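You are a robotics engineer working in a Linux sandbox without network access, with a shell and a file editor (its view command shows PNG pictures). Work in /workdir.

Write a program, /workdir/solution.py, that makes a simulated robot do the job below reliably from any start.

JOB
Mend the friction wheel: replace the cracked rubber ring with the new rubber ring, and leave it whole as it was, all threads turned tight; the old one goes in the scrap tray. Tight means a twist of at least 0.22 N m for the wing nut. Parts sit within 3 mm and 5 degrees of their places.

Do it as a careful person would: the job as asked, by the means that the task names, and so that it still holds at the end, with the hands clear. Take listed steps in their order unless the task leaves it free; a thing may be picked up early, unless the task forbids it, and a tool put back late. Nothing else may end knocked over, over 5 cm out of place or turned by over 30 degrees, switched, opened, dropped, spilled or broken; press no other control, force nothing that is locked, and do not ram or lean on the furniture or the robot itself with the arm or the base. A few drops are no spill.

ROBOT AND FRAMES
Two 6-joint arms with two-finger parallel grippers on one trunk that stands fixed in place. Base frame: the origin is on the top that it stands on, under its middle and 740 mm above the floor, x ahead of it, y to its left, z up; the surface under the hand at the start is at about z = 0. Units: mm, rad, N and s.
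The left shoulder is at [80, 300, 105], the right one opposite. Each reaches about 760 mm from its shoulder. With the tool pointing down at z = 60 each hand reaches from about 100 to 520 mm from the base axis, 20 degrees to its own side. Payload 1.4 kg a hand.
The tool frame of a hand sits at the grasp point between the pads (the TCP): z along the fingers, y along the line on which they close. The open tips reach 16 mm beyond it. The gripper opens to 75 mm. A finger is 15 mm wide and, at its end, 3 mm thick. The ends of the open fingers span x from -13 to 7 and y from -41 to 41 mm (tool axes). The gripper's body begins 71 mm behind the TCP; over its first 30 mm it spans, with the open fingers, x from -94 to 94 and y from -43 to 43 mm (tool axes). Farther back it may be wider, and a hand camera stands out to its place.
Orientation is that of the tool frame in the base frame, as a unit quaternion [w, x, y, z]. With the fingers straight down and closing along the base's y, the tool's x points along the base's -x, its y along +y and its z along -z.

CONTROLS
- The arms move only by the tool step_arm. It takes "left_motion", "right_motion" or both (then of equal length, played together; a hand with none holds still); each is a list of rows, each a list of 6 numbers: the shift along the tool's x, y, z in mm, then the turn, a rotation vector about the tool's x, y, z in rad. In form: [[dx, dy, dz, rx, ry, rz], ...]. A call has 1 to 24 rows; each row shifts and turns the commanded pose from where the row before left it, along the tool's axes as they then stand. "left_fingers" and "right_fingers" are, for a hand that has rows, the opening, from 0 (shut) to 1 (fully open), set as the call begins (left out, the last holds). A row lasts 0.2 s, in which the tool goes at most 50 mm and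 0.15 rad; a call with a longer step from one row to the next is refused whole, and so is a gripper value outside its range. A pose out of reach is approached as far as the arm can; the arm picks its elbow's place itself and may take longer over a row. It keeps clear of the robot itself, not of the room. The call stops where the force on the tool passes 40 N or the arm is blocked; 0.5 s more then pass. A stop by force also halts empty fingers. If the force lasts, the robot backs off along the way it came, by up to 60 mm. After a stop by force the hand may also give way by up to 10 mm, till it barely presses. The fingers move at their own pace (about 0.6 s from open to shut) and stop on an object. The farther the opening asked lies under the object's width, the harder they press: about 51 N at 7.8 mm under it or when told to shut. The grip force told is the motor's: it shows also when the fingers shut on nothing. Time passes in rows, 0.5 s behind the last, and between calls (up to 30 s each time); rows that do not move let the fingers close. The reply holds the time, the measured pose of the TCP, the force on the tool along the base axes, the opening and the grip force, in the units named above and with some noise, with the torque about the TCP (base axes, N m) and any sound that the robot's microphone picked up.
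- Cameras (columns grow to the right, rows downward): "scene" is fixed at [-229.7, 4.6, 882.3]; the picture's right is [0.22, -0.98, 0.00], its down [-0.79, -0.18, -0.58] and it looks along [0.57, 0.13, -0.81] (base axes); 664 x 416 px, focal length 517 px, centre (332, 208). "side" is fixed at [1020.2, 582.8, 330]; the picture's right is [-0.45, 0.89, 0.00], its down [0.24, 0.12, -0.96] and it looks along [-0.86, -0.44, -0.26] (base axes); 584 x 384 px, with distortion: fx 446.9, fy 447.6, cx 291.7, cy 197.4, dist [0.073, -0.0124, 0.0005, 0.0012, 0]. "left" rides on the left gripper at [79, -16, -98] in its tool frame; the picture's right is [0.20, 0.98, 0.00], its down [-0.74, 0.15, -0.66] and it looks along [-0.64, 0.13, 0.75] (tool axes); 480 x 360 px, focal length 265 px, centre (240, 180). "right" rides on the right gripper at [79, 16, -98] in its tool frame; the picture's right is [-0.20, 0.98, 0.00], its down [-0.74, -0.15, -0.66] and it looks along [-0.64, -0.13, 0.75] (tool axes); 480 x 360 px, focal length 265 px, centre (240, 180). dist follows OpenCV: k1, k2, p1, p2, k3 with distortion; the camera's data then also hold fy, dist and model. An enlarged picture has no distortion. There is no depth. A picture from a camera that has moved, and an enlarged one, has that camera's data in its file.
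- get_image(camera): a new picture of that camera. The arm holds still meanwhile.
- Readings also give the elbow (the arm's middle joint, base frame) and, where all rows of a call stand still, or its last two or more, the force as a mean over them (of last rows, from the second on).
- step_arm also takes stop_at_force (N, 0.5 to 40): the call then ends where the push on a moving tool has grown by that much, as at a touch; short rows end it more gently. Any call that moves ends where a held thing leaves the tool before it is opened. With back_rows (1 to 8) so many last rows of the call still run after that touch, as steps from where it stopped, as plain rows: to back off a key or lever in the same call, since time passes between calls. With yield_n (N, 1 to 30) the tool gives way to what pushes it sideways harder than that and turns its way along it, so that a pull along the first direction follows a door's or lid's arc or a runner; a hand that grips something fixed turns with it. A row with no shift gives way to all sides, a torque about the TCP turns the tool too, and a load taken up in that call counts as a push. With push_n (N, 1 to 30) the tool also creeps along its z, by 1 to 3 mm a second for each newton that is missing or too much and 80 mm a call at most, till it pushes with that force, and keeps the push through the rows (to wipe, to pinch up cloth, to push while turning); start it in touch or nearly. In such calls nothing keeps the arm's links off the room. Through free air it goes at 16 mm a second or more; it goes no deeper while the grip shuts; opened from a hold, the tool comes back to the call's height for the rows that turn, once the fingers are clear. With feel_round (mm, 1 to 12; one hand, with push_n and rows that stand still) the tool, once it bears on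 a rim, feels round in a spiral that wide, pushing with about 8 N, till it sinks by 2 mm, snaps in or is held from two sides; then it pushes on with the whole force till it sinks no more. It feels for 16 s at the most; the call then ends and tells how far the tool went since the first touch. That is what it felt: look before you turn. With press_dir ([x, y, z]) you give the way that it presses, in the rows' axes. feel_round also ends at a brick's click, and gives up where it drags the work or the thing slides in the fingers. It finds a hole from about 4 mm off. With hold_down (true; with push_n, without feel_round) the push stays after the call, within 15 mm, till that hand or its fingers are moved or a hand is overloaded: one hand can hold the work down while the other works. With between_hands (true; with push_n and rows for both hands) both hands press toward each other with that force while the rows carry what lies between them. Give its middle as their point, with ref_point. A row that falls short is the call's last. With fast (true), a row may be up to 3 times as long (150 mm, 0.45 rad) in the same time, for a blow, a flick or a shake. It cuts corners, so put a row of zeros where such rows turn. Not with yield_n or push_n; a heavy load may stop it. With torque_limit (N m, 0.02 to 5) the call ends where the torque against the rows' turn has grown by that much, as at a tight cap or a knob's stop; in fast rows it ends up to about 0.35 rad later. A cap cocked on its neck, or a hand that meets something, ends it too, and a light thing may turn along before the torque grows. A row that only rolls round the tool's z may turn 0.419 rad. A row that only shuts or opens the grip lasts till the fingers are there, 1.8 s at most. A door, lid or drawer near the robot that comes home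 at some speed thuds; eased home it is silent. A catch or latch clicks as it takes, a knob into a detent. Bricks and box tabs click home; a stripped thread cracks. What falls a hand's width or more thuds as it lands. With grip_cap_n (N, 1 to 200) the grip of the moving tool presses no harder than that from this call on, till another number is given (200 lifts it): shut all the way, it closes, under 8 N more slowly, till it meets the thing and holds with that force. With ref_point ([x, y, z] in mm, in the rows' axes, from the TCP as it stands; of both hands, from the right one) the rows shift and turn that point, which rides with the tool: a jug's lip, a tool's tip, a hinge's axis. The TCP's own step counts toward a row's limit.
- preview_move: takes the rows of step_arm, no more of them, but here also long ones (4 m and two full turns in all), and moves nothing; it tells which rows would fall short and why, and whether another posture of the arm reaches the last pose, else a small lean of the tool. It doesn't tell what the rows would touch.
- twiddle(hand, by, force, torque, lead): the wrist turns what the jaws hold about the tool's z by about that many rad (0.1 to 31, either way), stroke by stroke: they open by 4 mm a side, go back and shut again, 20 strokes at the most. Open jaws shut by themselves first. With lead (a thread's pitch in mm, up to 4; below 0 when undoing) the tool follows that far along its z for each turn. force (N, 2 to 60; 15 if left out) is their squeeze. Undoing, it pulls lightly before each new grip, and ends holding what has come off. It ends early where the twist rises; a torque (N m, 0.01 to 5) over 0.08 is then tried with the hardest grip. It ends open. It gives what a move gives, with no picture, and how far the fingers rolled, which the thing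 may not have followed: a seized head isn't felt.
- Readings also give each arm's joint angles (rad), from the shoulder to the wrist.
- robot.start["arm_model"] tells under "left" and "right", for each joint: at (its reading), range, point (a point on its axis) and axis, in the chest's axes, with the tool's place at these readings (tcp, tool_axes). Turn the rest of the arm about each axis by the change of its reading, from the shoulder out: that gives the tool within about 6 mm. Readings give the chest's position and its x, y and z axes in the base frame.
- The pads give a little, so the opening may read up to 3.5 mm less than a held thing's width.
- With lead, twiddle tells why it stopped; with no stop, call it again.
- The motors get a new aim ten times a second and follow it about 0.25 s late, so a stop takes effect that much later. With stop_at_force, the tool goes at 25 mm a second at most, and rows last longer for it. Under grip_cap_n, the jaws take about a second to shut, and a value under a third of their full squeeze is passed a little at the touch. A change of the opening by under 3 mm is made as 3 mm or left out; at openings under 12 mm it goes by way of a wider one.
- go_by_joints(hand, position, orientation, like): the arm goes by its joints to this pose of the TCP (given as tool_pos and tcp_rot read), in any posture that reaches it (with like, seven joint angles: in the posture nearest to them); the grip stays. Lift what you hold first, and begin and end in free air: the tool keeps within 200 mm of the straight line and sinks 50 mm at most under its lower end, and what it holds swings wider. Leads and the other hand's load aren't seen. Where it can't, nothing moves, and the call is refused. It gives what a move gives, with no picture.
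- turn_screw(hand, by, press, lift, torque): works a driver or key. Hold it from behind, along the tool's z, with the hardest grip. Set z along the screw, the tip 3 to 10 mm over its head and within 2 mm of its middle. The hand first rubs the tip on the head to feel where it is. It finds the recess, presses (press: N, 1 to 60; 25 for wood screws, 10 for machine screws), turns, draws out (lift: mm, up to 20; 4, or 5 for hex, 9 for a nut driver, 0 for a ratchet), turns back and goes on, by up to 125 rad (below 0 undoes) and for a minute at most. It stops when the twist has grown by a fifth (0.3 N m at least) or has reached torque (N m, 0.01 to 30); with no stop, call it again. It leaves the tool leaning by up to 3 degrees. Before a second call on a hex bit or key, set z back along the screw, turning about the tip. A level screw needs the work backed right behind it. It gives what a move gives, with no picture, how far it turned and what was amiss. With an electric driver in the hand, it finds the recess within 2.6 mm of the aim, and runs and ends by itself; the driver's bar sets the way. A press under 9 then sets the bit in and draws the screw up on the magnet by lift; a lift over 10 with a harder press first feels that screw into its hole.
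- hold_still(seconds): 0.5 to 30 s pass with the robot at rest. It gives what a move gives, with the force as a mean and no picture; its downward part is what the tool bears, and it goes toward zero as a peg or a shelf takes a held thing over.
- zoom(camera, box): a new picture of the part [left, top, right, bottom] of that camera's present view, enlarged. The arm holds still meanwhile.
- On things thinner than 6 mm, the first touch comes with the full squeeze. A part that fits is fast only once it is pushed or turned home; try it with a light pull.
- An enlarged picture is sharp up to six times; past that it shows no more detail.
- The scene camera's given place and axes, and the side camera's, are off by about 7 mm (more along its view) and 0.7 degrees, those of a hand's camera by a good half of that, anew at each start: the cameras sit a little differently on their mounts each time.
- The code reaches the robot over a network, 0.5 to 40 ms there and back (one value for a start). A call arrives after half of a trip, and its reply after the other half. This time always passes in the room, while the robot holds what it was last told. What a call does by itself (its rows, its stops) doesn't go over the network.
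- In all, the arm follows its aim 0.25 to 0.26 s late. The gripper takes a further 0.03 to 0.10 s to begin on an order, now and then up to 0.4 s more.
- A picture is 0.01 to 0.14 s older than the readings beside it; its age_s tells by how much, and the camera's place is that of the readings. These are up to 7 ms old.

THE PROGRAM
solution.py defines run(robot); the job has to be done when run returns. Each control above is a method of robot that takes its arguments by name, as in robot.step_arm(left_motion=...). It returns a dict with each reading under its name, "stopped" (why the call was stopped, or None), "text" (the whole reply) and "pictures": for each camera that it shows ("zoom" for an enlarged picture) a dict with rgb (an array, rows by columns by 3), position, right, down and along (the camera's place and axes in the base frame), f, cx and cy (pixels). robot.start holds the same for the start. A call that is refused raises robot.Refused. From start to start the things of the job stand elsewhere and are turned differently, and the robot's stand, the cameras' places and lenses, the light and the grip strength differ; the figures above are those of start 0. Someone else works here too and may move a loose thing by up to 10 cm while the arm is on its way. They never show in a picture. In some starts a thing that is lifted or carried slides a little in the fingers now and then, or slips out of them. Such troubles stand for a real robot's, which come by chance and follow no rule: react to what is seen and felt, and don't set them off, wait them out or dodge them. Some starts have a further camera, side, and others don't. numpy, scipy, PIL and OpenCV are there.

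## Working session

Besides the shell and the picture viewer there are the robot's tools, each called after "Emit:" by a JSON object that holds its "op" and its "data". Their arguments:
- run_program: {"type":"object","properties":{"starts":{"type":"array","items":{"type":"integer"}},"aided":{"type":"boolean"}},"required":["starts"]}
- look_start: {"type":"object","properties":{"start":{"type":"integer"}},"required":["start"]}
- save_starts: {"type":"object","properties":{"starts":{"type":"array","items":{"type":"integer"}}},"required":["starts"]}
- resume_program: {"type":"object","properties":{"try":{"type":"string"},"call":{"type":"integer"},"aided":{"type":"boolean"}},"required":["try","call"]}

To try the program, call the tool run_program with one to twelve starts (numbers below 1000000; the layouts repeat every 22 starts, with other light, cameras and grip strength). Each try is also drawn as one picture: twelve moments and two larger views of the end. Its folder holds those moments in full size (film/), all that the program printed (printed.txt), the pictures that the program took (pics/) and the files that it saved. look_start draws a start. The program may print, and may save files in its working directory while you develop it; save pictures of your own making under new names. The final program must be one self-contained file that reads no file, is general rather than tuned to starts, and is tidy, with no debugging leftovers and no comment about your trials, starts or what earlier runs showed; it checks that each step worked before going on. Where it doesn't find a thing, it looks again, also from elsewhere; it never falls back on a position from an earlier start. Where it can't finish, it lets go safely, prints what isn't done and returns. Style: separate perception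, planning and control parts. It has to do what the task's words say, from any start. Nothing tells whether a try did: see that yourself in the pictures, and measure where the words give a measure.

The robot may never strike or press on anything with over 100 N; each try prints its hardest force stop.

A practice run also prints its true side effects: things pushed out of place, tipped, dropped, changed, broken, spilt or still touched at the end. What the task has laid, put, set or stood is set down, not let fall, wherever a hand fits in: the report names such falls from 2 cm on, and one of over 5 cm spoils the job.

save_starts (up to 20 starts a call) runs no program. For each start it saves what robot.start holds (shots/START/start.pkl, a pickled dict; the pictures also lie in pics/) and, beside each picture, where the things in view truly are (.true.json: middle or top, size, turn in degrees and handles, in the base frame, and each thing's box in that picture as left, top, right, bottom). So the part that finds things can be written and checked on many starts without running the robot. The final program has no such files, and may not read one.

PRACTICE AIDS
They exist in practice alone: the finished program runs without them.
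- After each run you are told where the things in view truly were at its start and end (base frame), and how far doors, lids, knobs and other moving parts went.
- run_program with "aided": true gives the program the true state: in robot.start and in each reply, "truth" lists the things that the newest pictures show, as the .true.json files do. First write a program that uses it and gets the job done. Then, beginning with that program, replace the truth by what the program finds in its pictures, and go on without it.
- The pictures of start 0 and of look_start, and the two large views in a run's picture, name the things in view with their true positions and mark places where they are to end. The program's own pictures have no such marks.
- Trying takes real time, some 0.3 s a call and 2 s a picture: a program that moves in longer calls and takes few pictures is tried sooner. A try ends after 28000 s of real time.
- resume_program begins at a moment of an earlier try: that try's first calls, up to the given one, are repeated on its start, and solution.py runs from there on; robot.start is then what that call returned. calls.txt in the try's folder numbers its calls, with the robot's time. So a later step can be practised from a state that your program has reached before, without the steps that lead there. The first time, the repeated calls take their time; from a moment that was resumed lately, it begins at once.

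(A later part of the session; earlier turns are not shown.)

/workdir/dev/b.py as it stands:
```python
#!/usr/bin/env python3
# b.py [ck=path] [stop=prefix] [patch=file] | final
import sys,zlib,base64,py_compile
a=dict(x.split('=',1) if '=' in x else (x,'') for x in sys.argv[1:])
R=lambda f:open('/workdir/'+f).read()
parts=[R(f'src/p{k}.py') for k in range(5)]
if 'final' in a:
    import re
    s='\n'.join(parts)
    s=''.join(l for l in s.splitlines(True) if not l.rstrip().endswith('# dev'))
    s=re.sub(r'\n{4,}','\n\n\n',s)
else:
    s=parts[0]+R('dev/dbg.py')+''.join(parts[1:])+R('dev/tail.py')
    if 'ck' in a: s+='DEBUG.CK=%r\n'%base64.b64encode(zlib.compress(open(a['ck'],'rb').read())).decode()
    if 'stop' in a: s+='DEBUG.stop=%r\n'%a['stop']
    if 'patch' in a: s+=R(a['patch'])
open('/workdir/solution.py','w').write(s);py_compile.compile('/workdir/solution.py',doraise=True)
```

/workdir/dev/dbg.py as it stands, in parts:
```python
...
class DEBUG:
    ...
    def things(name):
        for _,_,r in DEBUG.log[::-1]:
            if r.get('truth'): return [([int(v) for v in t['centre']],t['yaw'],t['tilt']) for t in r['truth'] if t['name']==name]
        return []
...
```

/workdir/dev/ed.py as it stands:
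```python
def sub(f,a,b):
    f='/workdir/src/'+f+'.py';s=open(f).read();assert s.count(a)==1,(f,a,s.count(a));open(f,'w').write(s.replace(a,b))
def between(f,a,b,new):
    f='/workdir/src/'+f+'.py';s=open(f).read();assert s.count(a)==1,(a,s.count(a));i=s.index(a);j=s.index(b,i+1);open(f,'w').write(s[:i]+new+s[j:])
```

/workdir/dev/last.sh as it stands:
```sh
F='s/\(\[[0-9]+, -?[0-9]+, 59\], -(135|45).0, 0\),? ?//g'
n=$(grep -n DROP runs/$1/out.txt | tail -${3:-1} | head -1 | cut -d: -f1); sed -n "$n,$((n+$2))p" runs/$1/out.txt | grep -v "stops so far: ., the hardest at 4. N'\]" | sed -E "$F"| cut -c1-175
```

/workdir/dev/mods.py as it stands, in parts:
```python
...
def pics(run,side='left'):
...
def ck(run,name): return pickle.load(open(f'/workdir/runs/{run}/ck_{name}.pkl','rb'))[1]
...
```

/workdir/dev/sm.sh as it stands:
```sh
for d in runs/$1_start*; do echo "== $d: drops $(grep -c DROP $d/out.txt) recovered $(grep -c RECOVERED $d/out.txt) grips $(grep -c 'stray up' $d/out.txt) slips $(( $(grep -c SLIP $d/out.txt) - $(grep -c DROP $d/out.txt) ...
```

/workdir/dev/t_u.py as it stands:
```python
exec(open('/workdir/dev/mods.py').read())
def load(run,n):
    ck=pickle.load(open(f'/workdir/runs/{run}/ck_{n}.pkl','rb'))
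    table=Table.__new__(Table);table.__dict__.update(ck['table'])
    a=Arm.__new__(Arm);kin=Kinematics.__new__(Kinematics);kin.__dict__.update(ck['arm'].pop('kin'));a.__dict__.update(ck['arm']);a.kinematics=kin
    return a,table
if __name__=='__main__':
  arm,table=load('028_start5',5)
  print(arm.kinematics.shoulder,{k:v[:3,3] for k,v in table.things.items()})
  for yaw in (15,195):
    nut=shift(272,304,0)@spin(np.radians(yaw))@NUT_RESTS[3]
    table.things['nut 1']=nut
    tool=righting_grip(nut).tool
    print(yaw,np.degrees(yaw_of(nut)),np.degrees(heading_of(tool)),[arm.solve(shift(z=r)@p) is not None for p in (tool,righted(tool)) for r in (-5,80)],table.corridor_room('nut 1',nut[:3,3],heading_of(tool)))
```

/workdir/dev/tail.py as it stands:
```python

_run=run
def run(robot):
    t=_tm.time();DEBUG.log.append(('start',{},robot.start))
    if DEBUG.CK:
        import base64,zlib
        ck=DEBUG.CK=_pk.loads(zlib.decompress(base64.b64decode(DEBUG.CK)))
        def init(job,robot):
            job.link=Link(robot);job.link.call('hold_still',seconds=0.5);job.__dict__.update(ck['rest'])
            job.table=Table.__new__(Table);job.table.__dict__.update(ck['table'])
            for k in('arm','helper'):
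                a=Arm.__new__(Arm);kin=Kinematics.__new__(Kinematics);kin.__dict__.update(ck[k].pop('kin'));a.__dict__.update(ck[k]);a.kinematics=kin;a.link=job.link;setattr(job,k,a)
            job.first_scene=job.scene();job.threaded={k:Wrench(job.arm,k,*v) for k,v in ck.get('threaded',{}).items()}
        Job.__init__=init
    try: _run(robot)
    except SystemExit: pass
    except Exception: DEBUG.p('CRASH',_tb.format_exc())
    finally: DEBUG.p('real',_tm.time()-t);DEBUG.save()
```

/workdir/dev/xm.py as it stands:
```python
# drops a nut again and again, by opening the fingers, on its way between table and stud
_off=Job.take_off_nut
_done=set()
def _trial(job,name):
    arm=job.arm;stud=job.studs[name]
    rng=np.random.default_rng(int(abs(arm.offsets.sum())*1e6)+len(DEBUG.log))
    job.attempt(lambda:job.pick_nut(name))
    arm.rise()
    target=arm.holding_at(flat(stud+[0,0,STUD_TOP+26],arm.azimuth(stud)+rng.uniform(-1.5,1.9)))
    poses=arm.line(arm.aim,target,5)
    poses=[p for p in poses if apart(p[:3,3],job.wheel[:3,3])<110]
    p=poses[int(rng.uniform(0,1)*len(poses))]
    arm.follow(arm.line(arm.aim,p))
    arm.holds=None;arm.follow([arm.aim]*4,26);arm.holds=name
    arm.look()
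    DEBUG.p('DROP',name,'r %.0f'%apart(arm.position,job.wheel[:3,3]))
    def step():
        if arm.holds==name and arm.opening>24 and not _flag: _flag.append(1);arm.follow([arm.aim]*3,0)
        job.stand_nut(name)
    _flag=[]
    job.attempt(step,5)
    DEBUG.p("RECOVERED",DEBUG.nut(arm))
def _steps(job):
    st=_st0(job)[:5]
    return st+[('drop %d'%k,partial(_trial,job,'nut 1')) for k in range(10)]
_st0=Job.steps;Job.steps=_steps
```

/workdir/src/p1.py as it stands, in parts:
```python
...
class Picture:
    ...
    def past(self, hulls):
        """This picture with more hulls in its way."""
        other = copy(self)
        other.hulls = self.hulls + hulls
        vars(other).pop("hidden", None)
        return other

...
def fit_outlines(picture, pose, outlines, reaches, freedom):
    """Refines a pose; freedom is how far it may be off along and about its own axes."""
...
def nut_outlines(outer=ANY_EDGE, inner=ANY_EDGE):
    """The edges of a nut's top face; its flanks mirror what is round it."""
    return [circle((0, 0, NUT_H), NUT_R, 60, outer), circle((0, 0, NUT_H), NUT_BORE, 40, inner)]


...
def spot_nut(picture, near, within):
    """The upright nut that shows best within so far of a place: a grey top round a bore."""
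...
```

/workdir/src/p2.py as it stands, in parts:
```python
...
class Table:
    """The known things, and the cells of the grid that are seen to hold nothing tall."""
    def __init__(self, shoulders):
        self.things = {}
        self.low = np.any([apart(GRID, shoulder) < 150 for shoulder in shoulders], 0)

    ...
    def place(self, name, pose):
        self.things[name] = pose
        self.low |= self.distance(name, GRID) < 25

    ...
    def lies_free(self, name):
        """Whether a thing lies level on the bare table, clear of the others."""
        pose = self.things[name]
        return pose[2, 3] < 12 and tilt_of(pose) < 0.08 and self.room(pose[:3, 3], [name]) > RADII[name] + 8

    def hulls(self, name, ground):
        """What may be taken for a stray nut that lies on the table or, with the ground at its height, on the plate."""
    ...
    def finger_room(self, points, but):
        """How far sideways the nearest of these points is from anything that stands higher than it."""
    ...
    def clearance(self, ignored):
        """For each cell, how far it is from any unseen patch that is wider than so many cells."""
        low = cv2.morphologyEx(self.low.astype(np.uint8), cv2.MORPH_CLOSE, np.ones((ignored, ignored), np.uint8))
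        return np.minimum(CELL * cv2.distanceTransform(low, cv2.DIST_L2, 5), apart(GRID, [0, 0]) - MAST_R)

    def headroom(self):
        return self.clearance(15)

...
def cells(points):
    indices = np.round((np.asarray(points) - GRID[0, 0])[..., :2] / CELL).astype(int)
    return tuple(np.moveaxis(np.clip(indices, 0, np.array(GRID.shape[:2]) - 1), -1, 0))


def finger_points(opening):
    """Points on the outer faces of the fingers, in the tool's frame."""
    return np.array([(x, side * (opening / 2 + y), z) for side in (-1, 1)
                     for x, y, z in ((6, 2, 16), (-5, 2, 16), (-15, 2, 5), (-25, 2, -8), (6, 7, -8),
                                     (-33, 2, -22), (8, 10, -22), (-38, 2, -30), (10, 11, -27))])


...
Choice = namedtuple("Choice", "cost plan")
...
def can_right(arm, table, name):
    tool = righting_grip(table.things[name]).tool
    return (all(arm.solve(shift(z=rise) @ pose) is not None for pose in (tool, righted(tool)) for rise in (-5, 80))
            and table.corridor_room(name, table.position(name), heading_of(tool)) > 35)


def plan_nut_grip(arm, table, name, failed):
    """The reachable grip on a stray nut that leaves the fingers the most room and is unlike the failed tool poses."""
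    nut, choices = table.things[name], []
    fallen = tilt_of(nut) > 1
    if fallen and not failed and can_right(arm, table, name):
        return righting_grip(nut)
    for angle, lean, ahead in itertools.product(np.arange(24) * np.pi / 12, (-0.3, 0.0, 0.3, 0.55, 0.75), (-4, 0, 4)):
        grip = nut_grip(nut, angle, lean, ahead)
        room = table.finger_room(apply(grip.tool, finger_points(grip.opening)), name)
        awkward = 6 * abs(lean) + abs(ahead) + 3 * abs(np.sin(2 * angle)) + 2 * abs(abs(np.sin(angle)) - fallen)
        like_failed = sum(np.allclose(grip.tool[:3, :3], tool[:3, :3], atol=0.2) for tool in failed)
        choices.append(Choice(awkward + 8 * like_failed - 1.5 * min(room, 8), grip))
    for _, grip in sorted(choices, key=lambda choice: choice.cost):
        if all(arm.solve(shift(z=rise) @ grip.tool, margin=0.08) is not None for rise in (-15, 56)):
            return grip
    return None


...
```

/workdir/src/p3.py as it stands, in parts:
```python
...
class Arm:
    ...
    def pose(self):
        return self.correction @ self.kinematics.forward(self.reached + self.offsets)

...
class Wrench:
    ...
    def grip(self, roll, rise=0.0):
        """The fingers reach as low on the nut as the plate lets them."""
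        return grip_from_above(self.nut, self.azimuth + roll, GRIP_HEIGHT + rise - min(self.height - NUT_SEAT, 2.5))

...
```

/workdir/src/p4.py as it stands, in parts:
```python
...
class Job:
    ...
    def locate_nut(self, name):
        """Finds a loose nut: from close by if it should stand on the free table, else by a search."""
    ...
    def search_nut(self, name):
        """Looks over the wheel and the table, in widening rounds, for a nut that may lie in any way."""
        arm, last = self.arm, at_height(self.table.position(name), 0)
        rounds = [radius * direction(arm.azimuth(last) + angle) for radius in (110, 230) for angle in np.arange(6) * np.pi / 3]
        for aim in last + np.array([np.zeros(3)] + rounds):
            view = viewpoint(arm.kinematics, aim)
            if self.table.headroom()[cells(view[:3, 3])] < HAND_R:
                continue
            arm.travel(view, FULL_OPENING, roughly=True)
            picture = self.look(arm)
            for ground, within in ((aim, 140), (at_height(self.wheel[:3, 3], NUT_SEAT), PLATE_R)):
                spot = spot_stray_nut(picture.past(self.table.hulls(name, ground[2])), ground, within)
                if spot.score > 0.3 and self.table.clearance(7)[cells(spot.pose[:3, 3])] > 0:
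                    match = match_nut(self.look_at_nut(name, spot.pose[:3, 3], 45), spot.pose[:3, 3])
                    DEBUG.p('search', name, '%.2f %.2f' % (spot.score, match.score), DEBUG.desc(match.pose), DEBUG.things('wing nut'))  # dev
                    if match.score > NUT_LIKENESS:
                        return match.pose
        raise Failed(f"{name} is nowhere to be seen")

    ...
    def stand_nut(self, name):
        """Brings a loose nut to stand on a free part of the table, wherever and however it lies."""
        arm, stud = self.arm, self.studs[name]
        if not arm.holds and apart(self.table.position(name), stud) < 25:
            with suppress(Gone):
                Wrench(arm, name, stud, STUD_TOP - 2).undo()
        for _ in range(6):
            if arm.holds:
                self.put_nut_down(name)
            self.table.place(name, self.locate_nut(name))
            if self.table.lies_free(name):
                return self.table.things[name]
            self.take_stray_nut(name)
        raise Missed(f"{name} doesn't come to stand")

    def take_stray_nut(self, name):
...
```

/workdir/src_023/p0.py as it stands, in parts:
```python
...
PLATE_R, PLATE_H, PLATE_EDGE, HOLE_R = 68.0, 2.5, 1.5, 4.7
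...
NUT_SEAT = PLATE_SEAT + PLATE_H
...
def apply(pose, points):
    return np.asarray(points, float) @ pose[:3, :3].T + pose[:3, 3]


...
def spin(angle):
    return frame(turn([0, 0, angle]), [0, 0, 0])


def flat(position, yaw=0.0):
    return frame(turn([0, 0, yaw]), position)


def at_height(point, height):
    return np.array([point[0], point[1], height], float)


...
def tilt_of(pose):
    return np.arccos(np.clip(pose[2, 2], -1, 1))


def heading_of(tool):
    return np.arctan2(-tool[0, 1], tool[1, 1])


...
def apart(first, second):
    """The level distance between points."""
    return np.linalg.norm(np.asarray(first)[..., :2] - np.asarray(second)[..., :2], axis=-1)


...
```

View /workdir/dev/a.png

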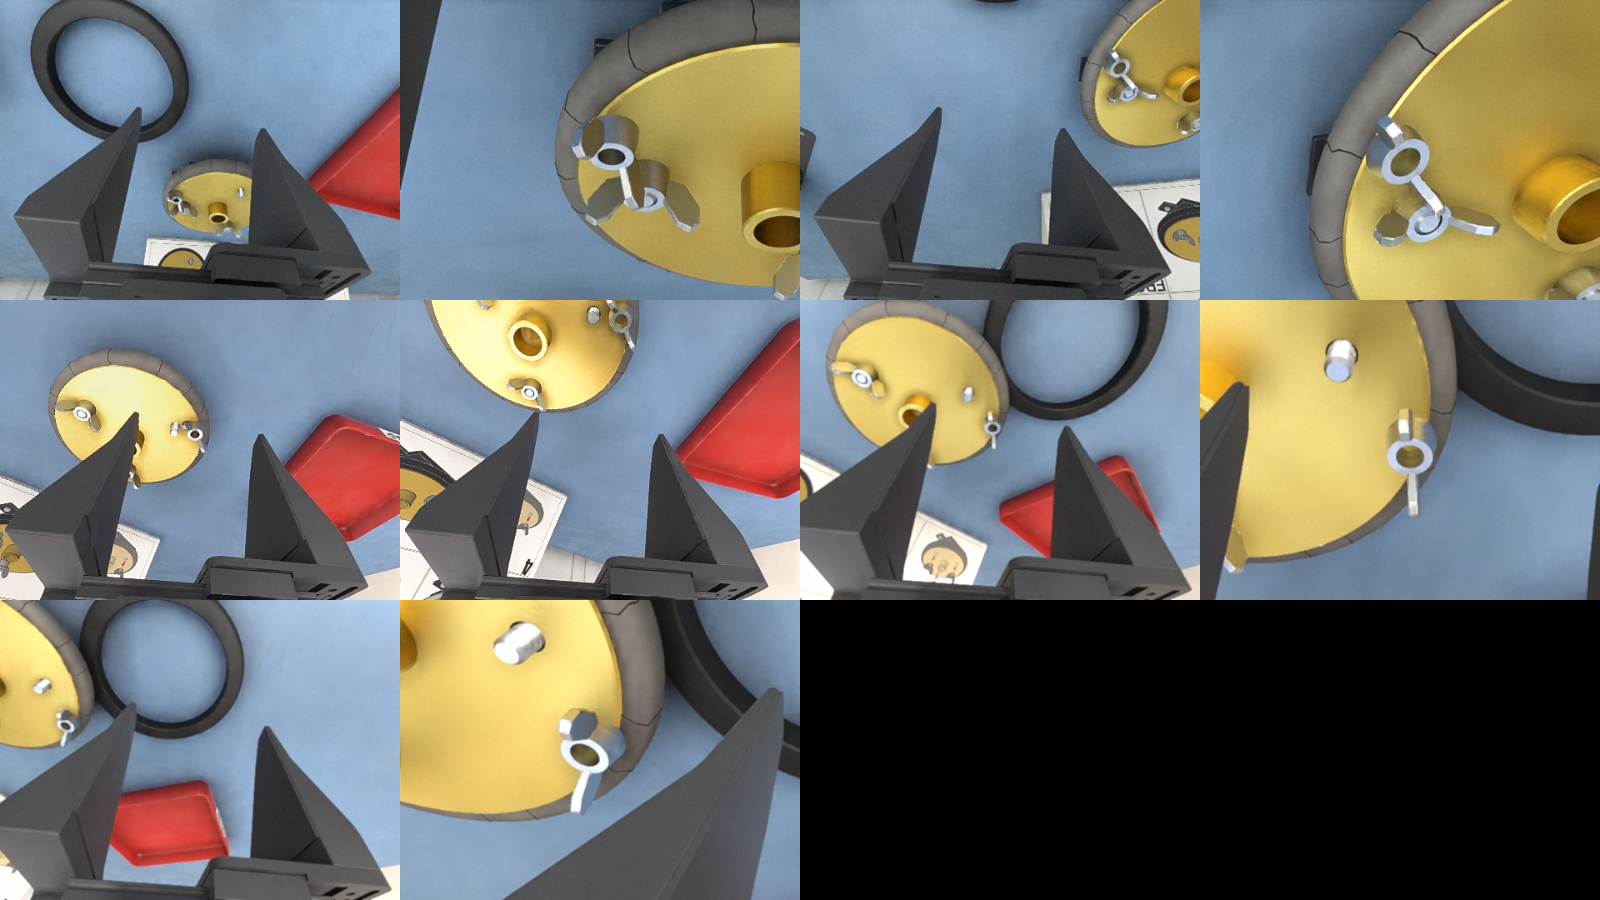

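```bash
cd /workdir; cat > /tmp/e.py <<'E'
exec(open('/workdir/dev/ed.py').read())
sub('p2',"""        room = table.finger_room(apply(grip.tool, finger_points(grip.opening)), name)
        awkward =""","""        swept = np.r_[finger_points(grip.opening), finger_points(grip.opening - 14)]
        room = table.finger_room(apply(grip.tool, swept), name)
        awkward =""")
sub('p2',"""        choices.append(Choice(awkward + 8 * like_failed - 1.5 * min(room, 8), grip))
""","""        if room > -3:
            choices.append(Choice(awkward + 8 * like_failed - 1.5 * min(room, 8), grip))
""")
sub('p2',"""    def headroom(self):
""","""    def in_the_open(self, point):
        \"\"\"Whether a point of the table is seen to be clear of tall things and of the robot.\"\"\"
        return self.clearance(7)[cells(point)] > 0 and apart(point, [[0, 0, 0], *self.shoulders]).min() > 130

    def headroom(self):
""")
sub('p2',"""        self.things = {}
""","""        self.things, self.shoulders = {}, shoulders
""")
sub('p4',"self.table.clearance(7)[cells(spot.pose[:3, 3])] > 0:","self.table.in_the_open(spot.pose[:3, 3]):")
sub('p4',"""            self.table.place(name, self.locate_nut(name))
            if self.table.lies_free(name):
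                return self.table.things[name]
            self.take_stray_nut(name)
""","""            nut = self.locate_nut(name)
            self.table.place(name, nut)
            if self.table.lies_free(name):
                return nut
            if tilt_of(nut) > 3 and not can_right(arm, self.table, name):
                self.table.place(name, nut @ spin(np.pi))
            self.take_stray_nut(name)
""")
E
python /tmp/e.py; cat > dev/t_w.py <<'E'
exec(open('/workdir/dev/t_u.py').read().split("if __name__")[0])
import time
arm,table=load('028_start13',7)
print(table.things['tray'][:3,3])
for p,y in (((395.5,256.3),120),((392.2,257.6),125)):
  table.things['nut 1']=flat([*p,0],np.radians(y))
  t=time.time();g=plan_nut_grip(arm,table,'nut 1',[])
  print(time.time()-t,None if g is None else (g.tool[:3,3],np.degrees([heading_of(g.tool),np.pi-tilt_of(g.tool)]),g.opening,table.finger_room(apply(g.tool,finger_points(g.opening)),'nut 1')))
E
python dev/t_w.py
```

```text
[512.55 295.59  -0.86]
0.2354884147644043 (array([395.5, 256.3,  16. ]), array([30.,  0.]), np.float64(48.0), np.float64(-1.6299231708813409))
0.25162458419799805 (array([390.58, 255.67,  16.76]), array([-130.  ,   17.19]), np.float64(47.45481322062509), np.float64(2.3498997803282577))
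```

```bash
cd /workdir; python - <<'E'
import re,glob
from collections import Counter
c=Counter()
for f in glob.glob('runs/02[68]_*/out.txt'):
    L=open(f).read().split('\n')
    for i,l in enumerate(L):
        m=re.search(r'\] stray \S+ \[.*?\] lean \S+ room (\S+) gap (\S+)',l)
        if m and float(m[1])<4:
            nxt=[x for x in L[i+1:i+8] if 'TEXT' not in x][:1]
            c[(int(float(m[1])), bool(nxt and 'stray up' in nxt[0]))]+=1
print(sorted(c.items()))
E
```

```text
[((-10, False), 1), ((-9, False), 1), ((-8, False), 2), ((-7, False), 4), ((-6, False), 2), ((-5, False), 3), ((-4, False), 2), ((-3, True), 1), ((-1, False), 2), ((0, False), 1), ((0, True), 1), ((1, False), 1), ((1, True), 1), ((2, False), 1), ((3, False), 1), ((3, True), 1)]
```

```bash
cd /workdir; sed -i 's/if room > -3:/if room > -4:/' src/p2.py; cat > dev/t_w.py <<'E'
exec(open('/workdir/dev/t_u.py').read().split("if __name__")[0])
import re
for d in sorted(glob.glob('/workdir/runs/02[68]_*')):
    run=d.split('/')[-1];P={p.index:p for p in pics(run)}
    cks=sorted(glob.glob(d+'/ck_*.pkl'),key=os.path.getmtime);ck=pickle.load(open(cks[-1],'rb'));T_=Table.__new__(Table);T_.__dict__.update(ck['table'])
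    W=T_.things['wheel']
    for l in open(d+'/out.txt'):
        m=re.match(r'\[(\d+) \d+s\] search (nut \d) (\S+) (\S+) \[([^]]*)\] yaw (\S+) tilt (\S+) (.*)',l)
        if not m: continue
        p=np.array(m[5].split(),float)
        if p[2]<40: continue
        T=[t for t in eval(m[8]) if not(t[0][2]==59 and t[1] in(-135,-45))]
        i=int(m[1]);out=[]
        for k in (i-1,i):
            pic=P[k].past(T_.hulls(m[2],NUT_SEAT)[:5])
            s=spot_nut(pic,at_height(W[:3,3],NUT_SEAT),PLATE_R)
            f=fit_outlines(pic,s.pose,nut_outlines(),[5,3,2],[2,2,1,0,0,0])
            out.append('%.2f %s %s'%(s.score,s.pose[:2,3].round(),f.support))
        print(run,i,m[4],p[:2].round(),m[7],T[:1],'|',*out)
E
python dev/t_w.py
```

```text
026_start0 139 0.86 [304. 112.] 119.0 [([304, 119, 55], -57.0, 119)] | 0.54 [301.  99.] [30  3] 0.54 [301.  99.] [16  2]
026_start11 107 0.72 [340. 217.] 0.0 [([342, 218, 59], 105.0, 0)] | 0.56 [340. 215.] [26 17] 0.43 [340. 215.] [52  9]
026_start11 224 0.69 [340. 215.] 0.0 [([343, 217, 59], 64.0, 0)] | 0.59 [340. 215.] [41 12] 0.47 [339. 215.] [51  1]
026_start11 286 0.85 [330. 210.] 99.0 [([341, 216, 55], 123.0, 99)] | 0.42 [344. 208.] [19 10] 0.44 [344. 208.] [12  0]
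026_start13 108 0.61 [353. 173.] 0.0 [([355, 185, 59], 68.0, 0)] | 0.71 [353. 173.] [33 40] 0.53 [353. 174.] [51 40]
026_start13 113 0.75 [353. 173.] 0.0 [([355, 185, 59], 68.0, 0)] | 0.54 [353. 174.] [47 40] 0.56 [353. 174.] [46 39]
026_start21 106 0.73 [362. -89.] 0.0 [([359, -85, 59], -37.0, 0)] | 0.79 [361. -89.] [28 17] 0.89 [361. -89.] [53 12]
026_start21 163 0.84 [323. -92.] 0.0 [([320, -86, 59], 68.0, 0)] | 0.72 [323. -91.] [35 21] 0.54 [323. -92.] [53 17]
026_start21 317 0.84 [ 329. -115.] 0.0 [([327, -107, 59], 40.0, 0)] | 0.45 [ 329. -113.] [10 18] 0.58 [ 329. -113.] [32 16]
026_start21 413 0.83 [339. -85.] 0.0 [([336, -79, 59], -111.0, 0)] | 0.81 [339. -85.] [37 17] 0.74 [339. -86.] [53 16]
026_start21 491 0.84 [358. -90.] 0.0 [([356, -85, 59], -137.0, 0)] | 0.78 [358. -89.] [32 20] 0.85 [358. -90.] [51  7]
026_start8 159 0.72 [377. 198.] 99.0 [([464, 357, 6], 144.0, 119)] | 0.19 [433. 264.] [12  5] 0.16 [444. 142.] [8 3]
026_start8 190 0.75 [446. 148.] 99.0 [([464, 357, 6], 144.0, 119)] | 0.23 [388. 242.] [14  3] 0.24 [424. 133.] [8 0]
026_start8 218 0.47 [428. 133.] 119.0 [([464, 357, 6], 144.0, 119)] | 0.29 [419. 133.] [12  2] 0.27 [417. 133.] [6 0]
026_start8 746 0.89 [410. 236.] 99.0 [([405, 228, 55], 149.0, 99)] | 0.54 [414. 219.] [33  8] 0.48 [414. 219.] [16  6]
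028_start0 137 0.76 [289.  82.] 0.0 [([293, 94, 59], -76.0, 0)] | 0.71 [290.  83.] [35 21] 0.77 [289.  83.] [56 21]
028_start0 339 0.58 [261.  64.] 0.0 [([277, 67, 59], 171.0, 0)] | 0.22 [266.  67.] [34  8] 0.26 [268.  47.] [18  3]
028_start0 344 0.60 [275.  54.] 0.0 [([277, 67, 59], 171.0, 0)] | 0.38 [266.  53.] [23 14] 0.34 [266.  52.] [20 12]
028_start0 353 0.58 [260.  64.] 0.0 [([277, 67, 59], 171.0, 0)] | 0.29 [370.  30.] [20 14] 0.24 [264.  66.] [6 6]
028_start11 96 0.78 [343. 216.] 0.0 [([346, 217, 59], 147.0, 0)] | 0.55 [344. 215.] [32 23] 0.42 [344. 215.] [54 18]
028_start11 255 0.77 [325. 225.] 0.0 [([327, 227, 59], 1.0, 0)] | 0.58 [326. 225.] [40 20] 0.40 [326. 226.] [36 17]
028_start11 314 0.58 [347. 222.] 0.0 [([350, 224, 59], -179.0, 0)] | 0.40 [347. 220.] [38 21] 0.35 [366. 216.] [10  6]
028_start11 321 0.66 [345. 222.] 0.0 [([350, 224, 59], -179.0, 0)] | 0.44 [346. 222.] [47 10] 0.48 [346. 222.] [48  2]
028_start11 324 0.74 [327. 232.] 0.0 [([350, 224, 59], -179.0, 0)] | 0.61 [343. 222.] [29 11] 0.60 [343. 222.] [49  3]
028_start13 199 0.84 [352. 178.] 0.0 [([355, 189, 59], 162.0, 0)] | 0.57 [352. 177.] [28 39] 0.45 [352. 177.] [49 40]
028_start2 166 0.71 [266. 162.] 0.0 [([267, 160, 59], 98.0, 0)] | 0.85 [266. 162.] [37 21] 0.79 [266. 162.] [41 28]
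028_start2 295 0.81 [270. 163.] 0.0 [([270, 161, 59], 1.0, 0)] | 0.77 [270. 162.] [22 24] 0.72 [270. 163.] [44 23]
028_start2 385 0.76 [262. 162.] 0.0 [([263, 159, 59], -60.0, 0)] | 0.82 [262. 162.] [26 27] 0.78 [262. 162.] [40 22]
028_start20 242 0.81 [338. 170.] 0.0 [([339, 174, 59], -156.0, 0)] | 0.59 [337. 169.] [35 12] 0.48 [338. 171.] [43 12]
028_start21 99 0.86 [329. -93.] 0.0 [([326, -87, 59], 51.0, 0)] | 0.76 [328. -94.] [31 18] 0.82 [329. -93.] [50 17]
028_start21 154 0.76 [341. -90.] 0.0 [([338, -84, 59], 106.0, 0)] | 0.82 [341. -90.] [40 18] 0.91 [342. -90.] [45 18]
028_start21 211 0.81 [324. -92.] 0.0 [([319, -86, 59], 77.0, 0)] | 0.74 [322. -92.] [37 19] 0.55 [324. -92.] [52 16]
028_start21 322 0.85 [336. -93.] 0.0 [([333, -86, 59], -134.0, 0)] | 0.78 [335. -93.] [33 19] 0.86 [336. -92.] [51 17]
028_start21 382 0.83 [364. -87.] 0.0 [([362, -82, 59], -143.0, 0)] | 0.64 [364. -87.] [28 23] 0.78 [364. -87.] [37 20]
028_start3 395 0.79 [361. 259.] 0.0 [([362, 258, 59], -164.0, 0)] | 0.55 [361. 259.] [24 40] 0.66 [361. 258.] [39 30]
028_start4 286 0.56 [437. 265.] 0.0 [([437, 263, 59], -161.0, 0)] | 0.49 [437. 264.] [28 19] 0.55 [437. 266.] [44 22]
028_start4 291 0.73 [437. 265.] 0.0 [([437, 263, 59], -161.0, 0)] | 0.37 [438. 264.] [52 18] 0.32 [429. 259.] [9 4]
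028_start5 98 0.84 [348. 274.] 0.0 [([350, 275, 59], -139.0, 0)] | 0.60 [350. 274.] [11 32] 0.72 [350. 274.] [51 26]
028_start5 291 0.85 [358. 272.] 0.0 [([359, 272, 59], 35.0, 0)] | 0.60 [358. 272.] [23 24] 0.62 [359. 272.] [52 37]
028_start5 351 0.76 [366. 272.] 0.0 [([367, 273, 59], -68.0, 0)] | 0.77 [366. 272.] [23 32] 0.83 [366. 273.] [48 30]
028_start5 407 0.78 [353. 270.] 0.0 [([354, 270, 59], -74.0, 0)] | 0.70 [353. 270.] [17 39] 0.74 [353. 269.] [53 35]
028_start7 226 0.70 [408. 143.] 99.0 [([393, 224, 59], 31.0, 0)] | 0.58 [395. 230.] [46 38] 0.20 [427. 176.] [0 0]
028_start7 255 0.67 [419. 130.] 99.0 [([393, 224, 59], 31.0, 0)] | 0.59 [395. 230.] [34 40] 0.22 [405. 148.] [5 0]
028_start7 301 0.77 [403. 124.] 99.0 [([393, 224, 59], 31.0, 0)] | 0.70 [395. 231.] [45 40] 0.22 [390. 105.] [8 1]
028_start7 347 0.76 [412. 112.] 99.0 [([393, 224, 59], 31.0, 0)] | 0.66 [395. 231.] [34 38] 0.21 [411. 107.] [9 2]
028_start8 886 0.67 [449. 157.] 99.0 [([378, 246, 10], -119.0, 0)] | 0.24 [430. 136.] [14  1] 0.24 [428. 135.] [8 1]
028_start8 905 0.43 [459. 236.] 119.0 [([378, 246, 10], -119.0, 0)] | 0.30 [462. 237.] [22 20] 0.29 [397. 237.] [5 5]
```

```bash
cd /workdir; python dev/b.py patch=dev/xm.py
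```

```text
(no output)
```

Emit:
{"op": "run_program", "data": {"starts": [2,4,5,13], "aided": true}}

```text
start 2: the program ran to its end; ended at 842 s after 642 calls; force stops 0; side effects: none; picture: runs/029_start2/film.png
truly, at the start (base frame, mm): new rubber ring middle [147.0, -128.0, 8.0], turned -113.0 degrees; clamp plate middle [297.0, 127.0, 56.0], turned -135.0 degrees; wing nut middle [265.0, 95.0, 59.0], turned -135.0 degrees; wing nut middle [340.0, 116.0, 59.0], turned -135.0 degrees; wing nut middle [285.0, 171.0, 59.0], turned -135.0 degrees; cracked rubber ring middle [297.0, 127.0, 38.0], turned -135.0 degrees; scrap top [492.0, 270.0, 4.0], turned -167.0 degrees; scrap tray middle [492.0, 270.0, 15.0], turned -167.0 degrees; leaflet middle [551.0, -69.0, 133.0], turned -135.0 degrees
truly, at the end (base frame, mm): new rubber ring middle [147.0, -128.0, 8.0], turned -113.0 degrees; clamp plate middle [297.0, 127.0, 56.0], turned -135.0 degrees; wing nut middle [265.0, 95.0, 59.0], turned -135.0 degrees; wing nut middle [340.0, 116.0, 59.0], turned -135.0 degrees; wing nut middle [217.0, 179.0, 7.0], turned -143.0 degrees; cracked rubber ring middle [297.0, 127.0, 38.0], turned -135.0 degrees; scrap top [492.0, 270.0, 4.0], turned -167.0 degrees; scrap tray middle [492.0, 270.0, 15.0], turned -167.0 degrees; leaflet middle [551.0, -69.0, 133.0], turned -135.0 degrees
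Stopped, as the arm was held up: out of reach. Not done: drop 7; drop 8; drop 9.

start 4: the program ran to its end; ended at 850 s after 644 calls; force stops 0; side effects: none; picture: runs/029_start4/film.png
truly, at the start (base frame, mm): new rubber ring middle [200.0, 57.0, 8.0], turned -154.0 degrees; clamp plate middle [438.0, 198.0, 56.0], turned -135.0 degrees; wing nut middle [407.0, 166.0, 59.0], turned -135.0 degrees; wing nut middle [482.0, 186.0, 59.0], turned -135.0 degrees; wing nut middle [427.0, 241.0, 59.0], turned -135.0 degrees; cracked rubber ring middle [438.0, 198.0, 38.0], turned -135.0 degrees; scrap top [661.0, 441.0, 4.0], turned -151.0 degrees; scrap tray middle [661.0, 441.0, 15.0], turned -151.0 degrees; leaflet middle [612.0, -21.0, 133.0], turned -144.0 degrees
truly, at the end (base frame, mm): new rubber ring middle [200.0, 57.0, 8.0], turned -154.0 degrees; clamp plate middle [438.0, 198.0, 56.0], turned -135.0 degrees; wing nut middle [407.0, 166.0, 59.0], turned -135.0 degrees; wing nut middle [482.0, 186.0, 59.0], turned -135.0 degrees; wing nut middle [439.0, 273.0, 10.0], turned -132.0 degrees; cracked rubber ring middle [438.0, 198.0, 38.0], turned -135.0 degrees; scrap top [661.0, 441.0, 4.0], turned -151.0 degrees
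Stopped, as nut 1 is nowhere to be seen. Not done: drop 4; drop 5; drop 6; drop 7; drop 8; drop 9.

start 5: the program ran to its end; ended at 314 s after 208 calls; force stops 4, the hardest at 45 N; side effects: none; picture: runs/029_start5/film.png
truly, at the start (base frame, mm): new rubber ring middle [198.0, 40.0, 8.0], turned -148.0 degrees; clamp plate middle [403.0, 233.0, 56.0], turned -135.0 degrees; wing nut middle [371.0, 202.0, 59.0], turned -135.0 degrees; wing nut middle [447.0, 222.0, 59.0], turned -135.0 degrees; wing nut middle [391.0, 277.0, 59.0], turned -135.0 degrees; cracked rubber ring middle [403.0, 233.0, 38.0], turned -135.0 degrees; scrap tray middle [561.0, 480.0, 15.0], turned -151.0 degrees; leaflet middle [694.0, 121.0, 133.0], turned -126.0 degrees
truly, at the end (base frame, mm): new rubber ring middle [198.0, 40.0, 8.0], turned -148.0 degrees; clamp plate middle [403.0, 233.0, 56.0], turned -135.0 degrees; wing nut middle [371.0, 202.0, 59.0], turned -135.0 degrees; wing nut middle [447.0, 222.0, 59.0], turned -135.0 degrees; wing nut middle [343.0, 287.0, 16.0], turned 145.0 degrees; cracked rubber ring middle [403.0, 233.0, 38.0], turned -135.0 degrees; scrap top [561.0, 480.0, 4.0], turned -151.0 degrees; scrap tray middle [561.0, 480.0, 15.0], turned -151.0 degrees
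Stopped, as nut 1 is nowhere to be seen. Not done: drop 1; drop 2; drop 3; drop 4; drop 5; drop 6; drop 7; drop 8; drop 9.

start 13: the program ran to its end; ended at 665 s after 504 calls; force stops 0; side effects: none; picture: runs/029_start13/film.png
truly, at the start (base frame, mm): new rubber ring middle [256.0, 250.0, 8.0], turned 76.0 degrees; clamp plate middle [368.0, 127.0, 56.0], turned -135.0 degrees; wing nut middle [336.0, 95.0, 59.0], turned -135.0 degrees; wing nut middle [411.0, 116.0, 59.0], turned -135.0 degrees; wing nut middle [356.0, 171.0, 59.0], turned -135.0 degrees; cracked rubber ring middle [368.0, 127.0, 38.0], turned -135.0 degrees; scrap top [514.0, 309.0, 4.0], turned -135.0 degrees; scrap tray middle [514.0, 309.0, 15.0], turned -135.0 degrees; leaflet middle [618.0, -14.0, 133.0], turned -116.0 degrees
truly, at the end (base frame, mm): new rubber ring middle [256.0, 250.0, 8.0], turned 76.0 degrees; clamp plate middle [368.0, 127.0, 56.0], turned -135.0 degrees; wing nut middle [336.0, 95.0, 59.0], turned -135.0 degrees; wing nut middle [411.0, 116.0, 59.0], turned -135.0 degrees; wing nut middle [332.0, 186.0, 7.0], turned -171.0 degrees; cracked rubber ring middle [368.0, 127.0, 38.0], turned -135.0 degrees; scrap top [514.0, 309.0, 4.0], turned -135.0 degrees; scrap tray middle [514.0, 309.0, 15.0], turned -135.0 degrees
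Stopped, as the fingers don't get at nut 1. Not done: drop 4; drop 5; drop 6; drop 7; drop 8; drop 9.
```

```bash
cd /workdir; sh dev/sm.sh 029; for s in 2 4 5 13; do echo "== $s"; bash dev/last.sh 029_start$s 24 | cut -c1-185; done
```

```text
== runs/029_start13: drops 5 recovered 4 grips 6 slips 0
      1 FAILED the fingers don't get at nut 1
      1 MISSED the fingers didn't meet the nut 1
      4 MISSED the fingers don't get at nut 1
== runs/029_start2: drops 8 recovered 7 grips 10 slips 0
      1 FAILED the arm was held up: out of reach
      4 MISSED the arm was held up: out of reach
== runs/029_start4: drops 5 recovered 4 grips 11 slips 0
      1 FAILED nut 1 is nowhere to be seen
== runs/029_start5: drops 2 recovered 1 grips 0 slips 0
      1 FAILED nut 1 is nowhere to be seen
      5 MISSED the fingers didn't meet the nut 1
== 2
[619 801s] DROP nut 1 r 70
[620 802s] SLIP nut 1 [231.6 149.   84. ] yaw 0 tilt 0.5 
[620 802s] MISSED the nut 1 slipped out of the fingers
[623 804s] search nut 1 1.09 0.92 [222.5 173.5  11. ] yaw -150 tilt 119.0 [([217, 179, 7], -143.0, 99)]
[624 810s] TEXT ["left hand out of reach, approached as far as the arm can: row 7 (row 7: the arm would meet the robot's body; short by 13.0 mm and 0.0 rad)"] 47.2
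[624 810s] MISSED the arm was held up: out of reach
[627 812s] search nut 1 1.10 0.92 [222.7 173.3  11. ] yaw -150 tilt 119.0 [([217, 179, 7], -143.0, 99)]
[628 817s] TEXT ["left hand out of reach, approached as far as the arm can: row 7 (row 7: the arm would meet the robot's body; short by 13.0 mm and 0.0 rad)"] 47.0
[628 817s] MISSED the arm was held up: out of reach
[631 819s] search nut 1 1.07 0.92 [222.3 173.9  11. ] yaw -150 tilt 119.0 [([217, 179, 7], -143.0, 99)]
[632 824s] TEXT ["left hand out of reach, approached as far as the arm can: row 7 (row 7: the arm would meet the robot's body; short by 15.0 mm and 0.0 rad)"] 47.0
[632 824s] MISSED the arm was held up: out of reach
[635 826s] search nut 1 1.10 0.92 [221.8 174.4  11. ] yaw -150 tilt 119.0 [([217, 179, 7], -143.0, 99)]
[636 832s] TEXT ["left hand out of reach, approached as far as the arm can: row 7 (row 7: the arm would meet the robot's body; short by 5.0 mm and 0.105 rad)"] 48.0
[636 832s] MISSED the arm was held up: out of reach
[636 832s] FAILED the arm was held up: out of reach
[642 842s] real 1063.3616724014282
== 4
[611 808s] DROP nut 1 r 85
[612 810s] SLIP nut 1 [414.6 281.7  87. ] yaw -55 tilt 0.3 ([439, 273, 10], -132.0, 0)
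[612 810s] MISSED the nut 1 slipped out of the fingers
[638 839s] FAILED nut 1 is nowhere to be seen
[644 850s] real 1033.5529735088348
== 5
[172 262s] DROP nut 1 r 72
[173 264s] SLIP nut 1 [349.5 278.1  85.1] yaw -29 tilt 0.7 ([343, 287, 16], 145.0, 70)
[173 264s] MISSED the nut 1 slipped out of the fingers
[182 271s] search nut 1 0.34 0.66 [346.5 282.6  20. ] yaw 140 tilt 180.0 [([343, 287, 16], 145.0, 70)]
[185 276s] search nut 1 0.38 0.61 [339.4 283.1  20. ] yaw 140 tilt 180.0 [([343, 287, 16], 145.0, 70)]
[188 281s] search nut 1 0.31 0.57 [356.  282.1  11. ] yaw -175 tilt 119.0 [([343, 287, 16], 145.0, 70)]
[202 303s] FAILED nut 1 is nowhere to be seen
== 13
[436 583s] DROP nut 1 r 51
[437 584s] SLIP nut 1 [353.2 163.3  83.2] yaw -56 tilt 0.4 
[437 584s] MISSED the nut 1 slipped out of the fingers
[440 587s] wings 150.0 None 
[442 588s] wings 162.0 None 
[454 598s] search nut 1 0.37 0.78 [330.9 165.   11. ] yaw -175 tilt 119.0 [([332, 186, 7], -171.0, 99)]
[454 598s] MISSED the fingers don't get at nut 1
[457 605s] wings 153.0 None 
[459 606s] wings 162.0 None 
[463 609s] search nut 1 0.30 0.57 [327.9 166.4   8.2] yaw 180 tilt 99.0 [([332, 186, 7], -171.0, 99)]
[472 620s] search nut 1 0.42 0.77 [329.2 164.8  11. ] yaw 180 tilt 119.0 [([332, 186, 7], -171.0, 99)]
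[472 620s] MISSED the fingers don't get at nut 1
[475 625s] search nut 1 0.31 0.66 [327.6 166.3   8.2] yaw 180 tilt 99.0 [([332, 186, 7], -171.0, 99)]
[482 634s] search nut 1 0.31 0.79 [331. 166.  11.] yaw -170 tilt 119.0 [([332, 186, 7], -171.0, 99)]
[482 634s] MISSED the fingers don't get at nut 1
[485 640s] wings 153.0 None 
[487 642s] wings 162.0 None 
[491 644s] search nut 1 0.39 0.62 [326.7 166.2   8.2] yaw 180 tilt 99.0 [([332, 186, 7], -171.0, 99)]
[498 653s] search nut 1 0.31 0.79 [329.3 166.4  11. ] yaw -175 tilt 119.0 [([332, 186, 7], -171.0, 99)]
[498 653s] MISSED the fingers don't get at nut 1
[498 653s] FAILED the fingers don't get at nut 1
[504 665s] real 853.6223163604736
```

```bash
cd /workdir; F='s/\(\[[0-9]+, -?[0-9]+, 59\], -(135|45).0, 0\),? ?//g'; sed -E "$F" runs/029_start5/out.txt | grep -v "~" | grep -v "stops so far: ., the hardest at 4. N'\]" | sed -n 12,60p | cut -c1-230
```

```text
[20 30s] locate tray 0.96 [560.4 478.5   0.1] yaw 28 tilt 0.4 [([561, 480, 15], -151.0, 0)]
[28 40s] ===== find the new ring (ck 13)
[30 41s] locate new ring 0.72 [196.2  42.8   3.1] yaw -0 tilt 0.9 [([198, 40, 8], -148.0, 0)]
[30 41s] ===== find room for the clamp plate (ck 12)
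[30 41s] ===== take off nut 1 (ck 11)
[32 44s] stud [139  48  33  28  10  20] [141  48  48  32  32  32] [-0.7  0.6  0.1]
[35 47s] wings 45.0 49.398484649814606 
[37 49s] wings 45.0 48.452860633374854 
[66 152s] off at 56.2  o 14.4 F [-0.4  0.  -1.1] T -0.02 p [392.5 275.8  96.1] h 90 ([393, 277, 90], -115.0, 0)
[67 152s] refit [ 1.8 -0.   0.3  0.  -0.3  0. ]
[75 162s] set down nut 1 gap -0.7  o 14.4 F [0.1 0.3 7. ] T 0.02 p [273.4 265.6  15.4] h -0 ([274, 264, 11], 150.0, 1)
[79 167s] locate nut 1 [273.5 265.6   0.8] yaw 150 tilt 0.0 ([274, 264, 10], 150.0, 0)
[79 167s] ===== drop 0 (ck 10)
[82 170s] locate nut 1 [273.4 265.1   0.8] yaw 150 tilt 0.0 ([274, 264, 10], 150.0, 0)
[84 172s] close [274.  264.8   0.6] yaw 150 tilt 0.0 ([274, 264, 10], 150.0, 0)
[94 183s] DROP nut 1 r 106
[95 184s] SLIP nut 1 [303.2 267.7  81.8] yaw -2 tilt 0.1 ([304, 266, 10], 178.0, 0)
[95 184s] MISSED the nut 1 slipped out of the fingers
[98 185s] search nut 1 0.49 0.81 [301.9 267.    0. ] yaw 0 tilt 0.0 [([304, 266, 10], 178.0, 0)]
[98 185s] RECOVERED ([304, 266, 10], 178.0, 0)
[98 185s] ===== drop 1 (ck 9)
[100 191s] locate nut 1 [302.9 266.7   0.9] yaw 177 tilt 0.0 ([304, 266, 10], 178.0, 0)
[102 192s] close [303.9 267.2   0.1] yaw 177 tilt 0.0 ([304, 266, 10], 178.0, 0)
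[107 196s] TEXT ['stops so far: 1, the hardest at 42 N', 'stopped in row 1 (left hand): the force on the tool passed its limit at 42 N (the readings are from after the stop); the commanded pose is now the measured one'] 30.2
[109 199s] MISSED the fingers didn't meet the nut 1
[112 202s] locate nut 1 [302.8 263.9   1.3] yaw 177 tilt 0.0 ([304, 264, 10], 178.0, 0)
[114 204s] close [303.5 263.8   0.4] yaw 177 tilt 0.0 ([304, 264, 10], 178.0, 0)
[119 208s] TEXT ['stops so far: 2, the hardest at 45 N', 'stopped in row 1 (left hand): the force on the tool passed its limit at 45 N (the readings are from after the stop); the commanded pose is now the measured one'] 29.9
[121 211s] MISSED the fingers didn't meet the nut 1
[124 214s] locate nut 1 [302.6 263.4   1.1] yaw 177 tilt 0.0 ([303, 263, 10], 178.0, 0)
[126 215s] close [303.3 264.3  -0. ] yaw 177 tilt 0.0 ([303, 263, 10], 178.0, 0)
[131 220s] TEXT ['stops so far: 3, the hardest at 45 N', 'stopped in row 1 (left hand): the force on the tool passed its limit at 41 N (the readings are from after the stop); the commanded pose is now the measured one'] 29.9
[133 222s] MISSED the fingers didn't meet the nut 1
[136 226s] locate nut 1 [302.7 260.8   1.2] yaw 0 tilt 0.0 ([303, 260, 10], 180.0, 0)
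[138 227s] close [303.3 260.5   0.2] yaw 0 tilt 0.0 ([303, 260, 10], 180.0, 0)
[142 231s] TEXT ['stops so far: 4, the hardest at 45 N', 'stopped in row 1 (left hand): the force on the tool passed its limit at 41 N (the readings are from after the stop); the commanded pose is now the measured one'] 29.9
[145 235s] MISSED the fingers didn't meet the nut 1
[148 238s] locate nut 1 [297.  265.    0.4] yaw 3 tilt 0.0 ([297, 264, 10], -177.0, 0)
[150 240s] close [297.4 265.1  -0.1] yaw 0 tilt 0.0 ([297, 264, 10], -177.0, 0)
[157 247s] MISSED the fingers didn't meet the nut 1
[160 251s] locate nut 1 [295.7 282.4   0.6] yaw 153 tilt 0.0 ([296, 281, 10], 153.0, 0)
[162 252s] close [296.4 282.6  -0.4] yaw 153 tilt 0.0 ([296, 281, 10], 153.0, 0)
[172 262s] DROP nut 1 r 72
[173 264s] SLIP nut 1 [349.5 278.1  85.1] yaw -29 tilt 0.7 ([343, 287, 16], 145.0, 70)
[173 264s] MISSED the nut 1 slipped out of the fingers
[182 271s] search nut 1 0.34 0.66 [346.5 282.6  20. ] yaw 140 tilt 180.0 [([343, 287, 16], 145.0, 70)]
[185 276s] search nut 1 0.38 0.61 [339.4 283.1  20. ] yaw 140 tilt 180.0 [([343, 287, 16], 145.0, 70)]
[188 281s] search nut 1 0.31 0.57 [356.  282.1  11. ] yaw -175 tilt 119.0 [([343, 287, 16], 145.0, 70)]
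[202 303s] FAILED nut 1 is nowhere to be seen
```

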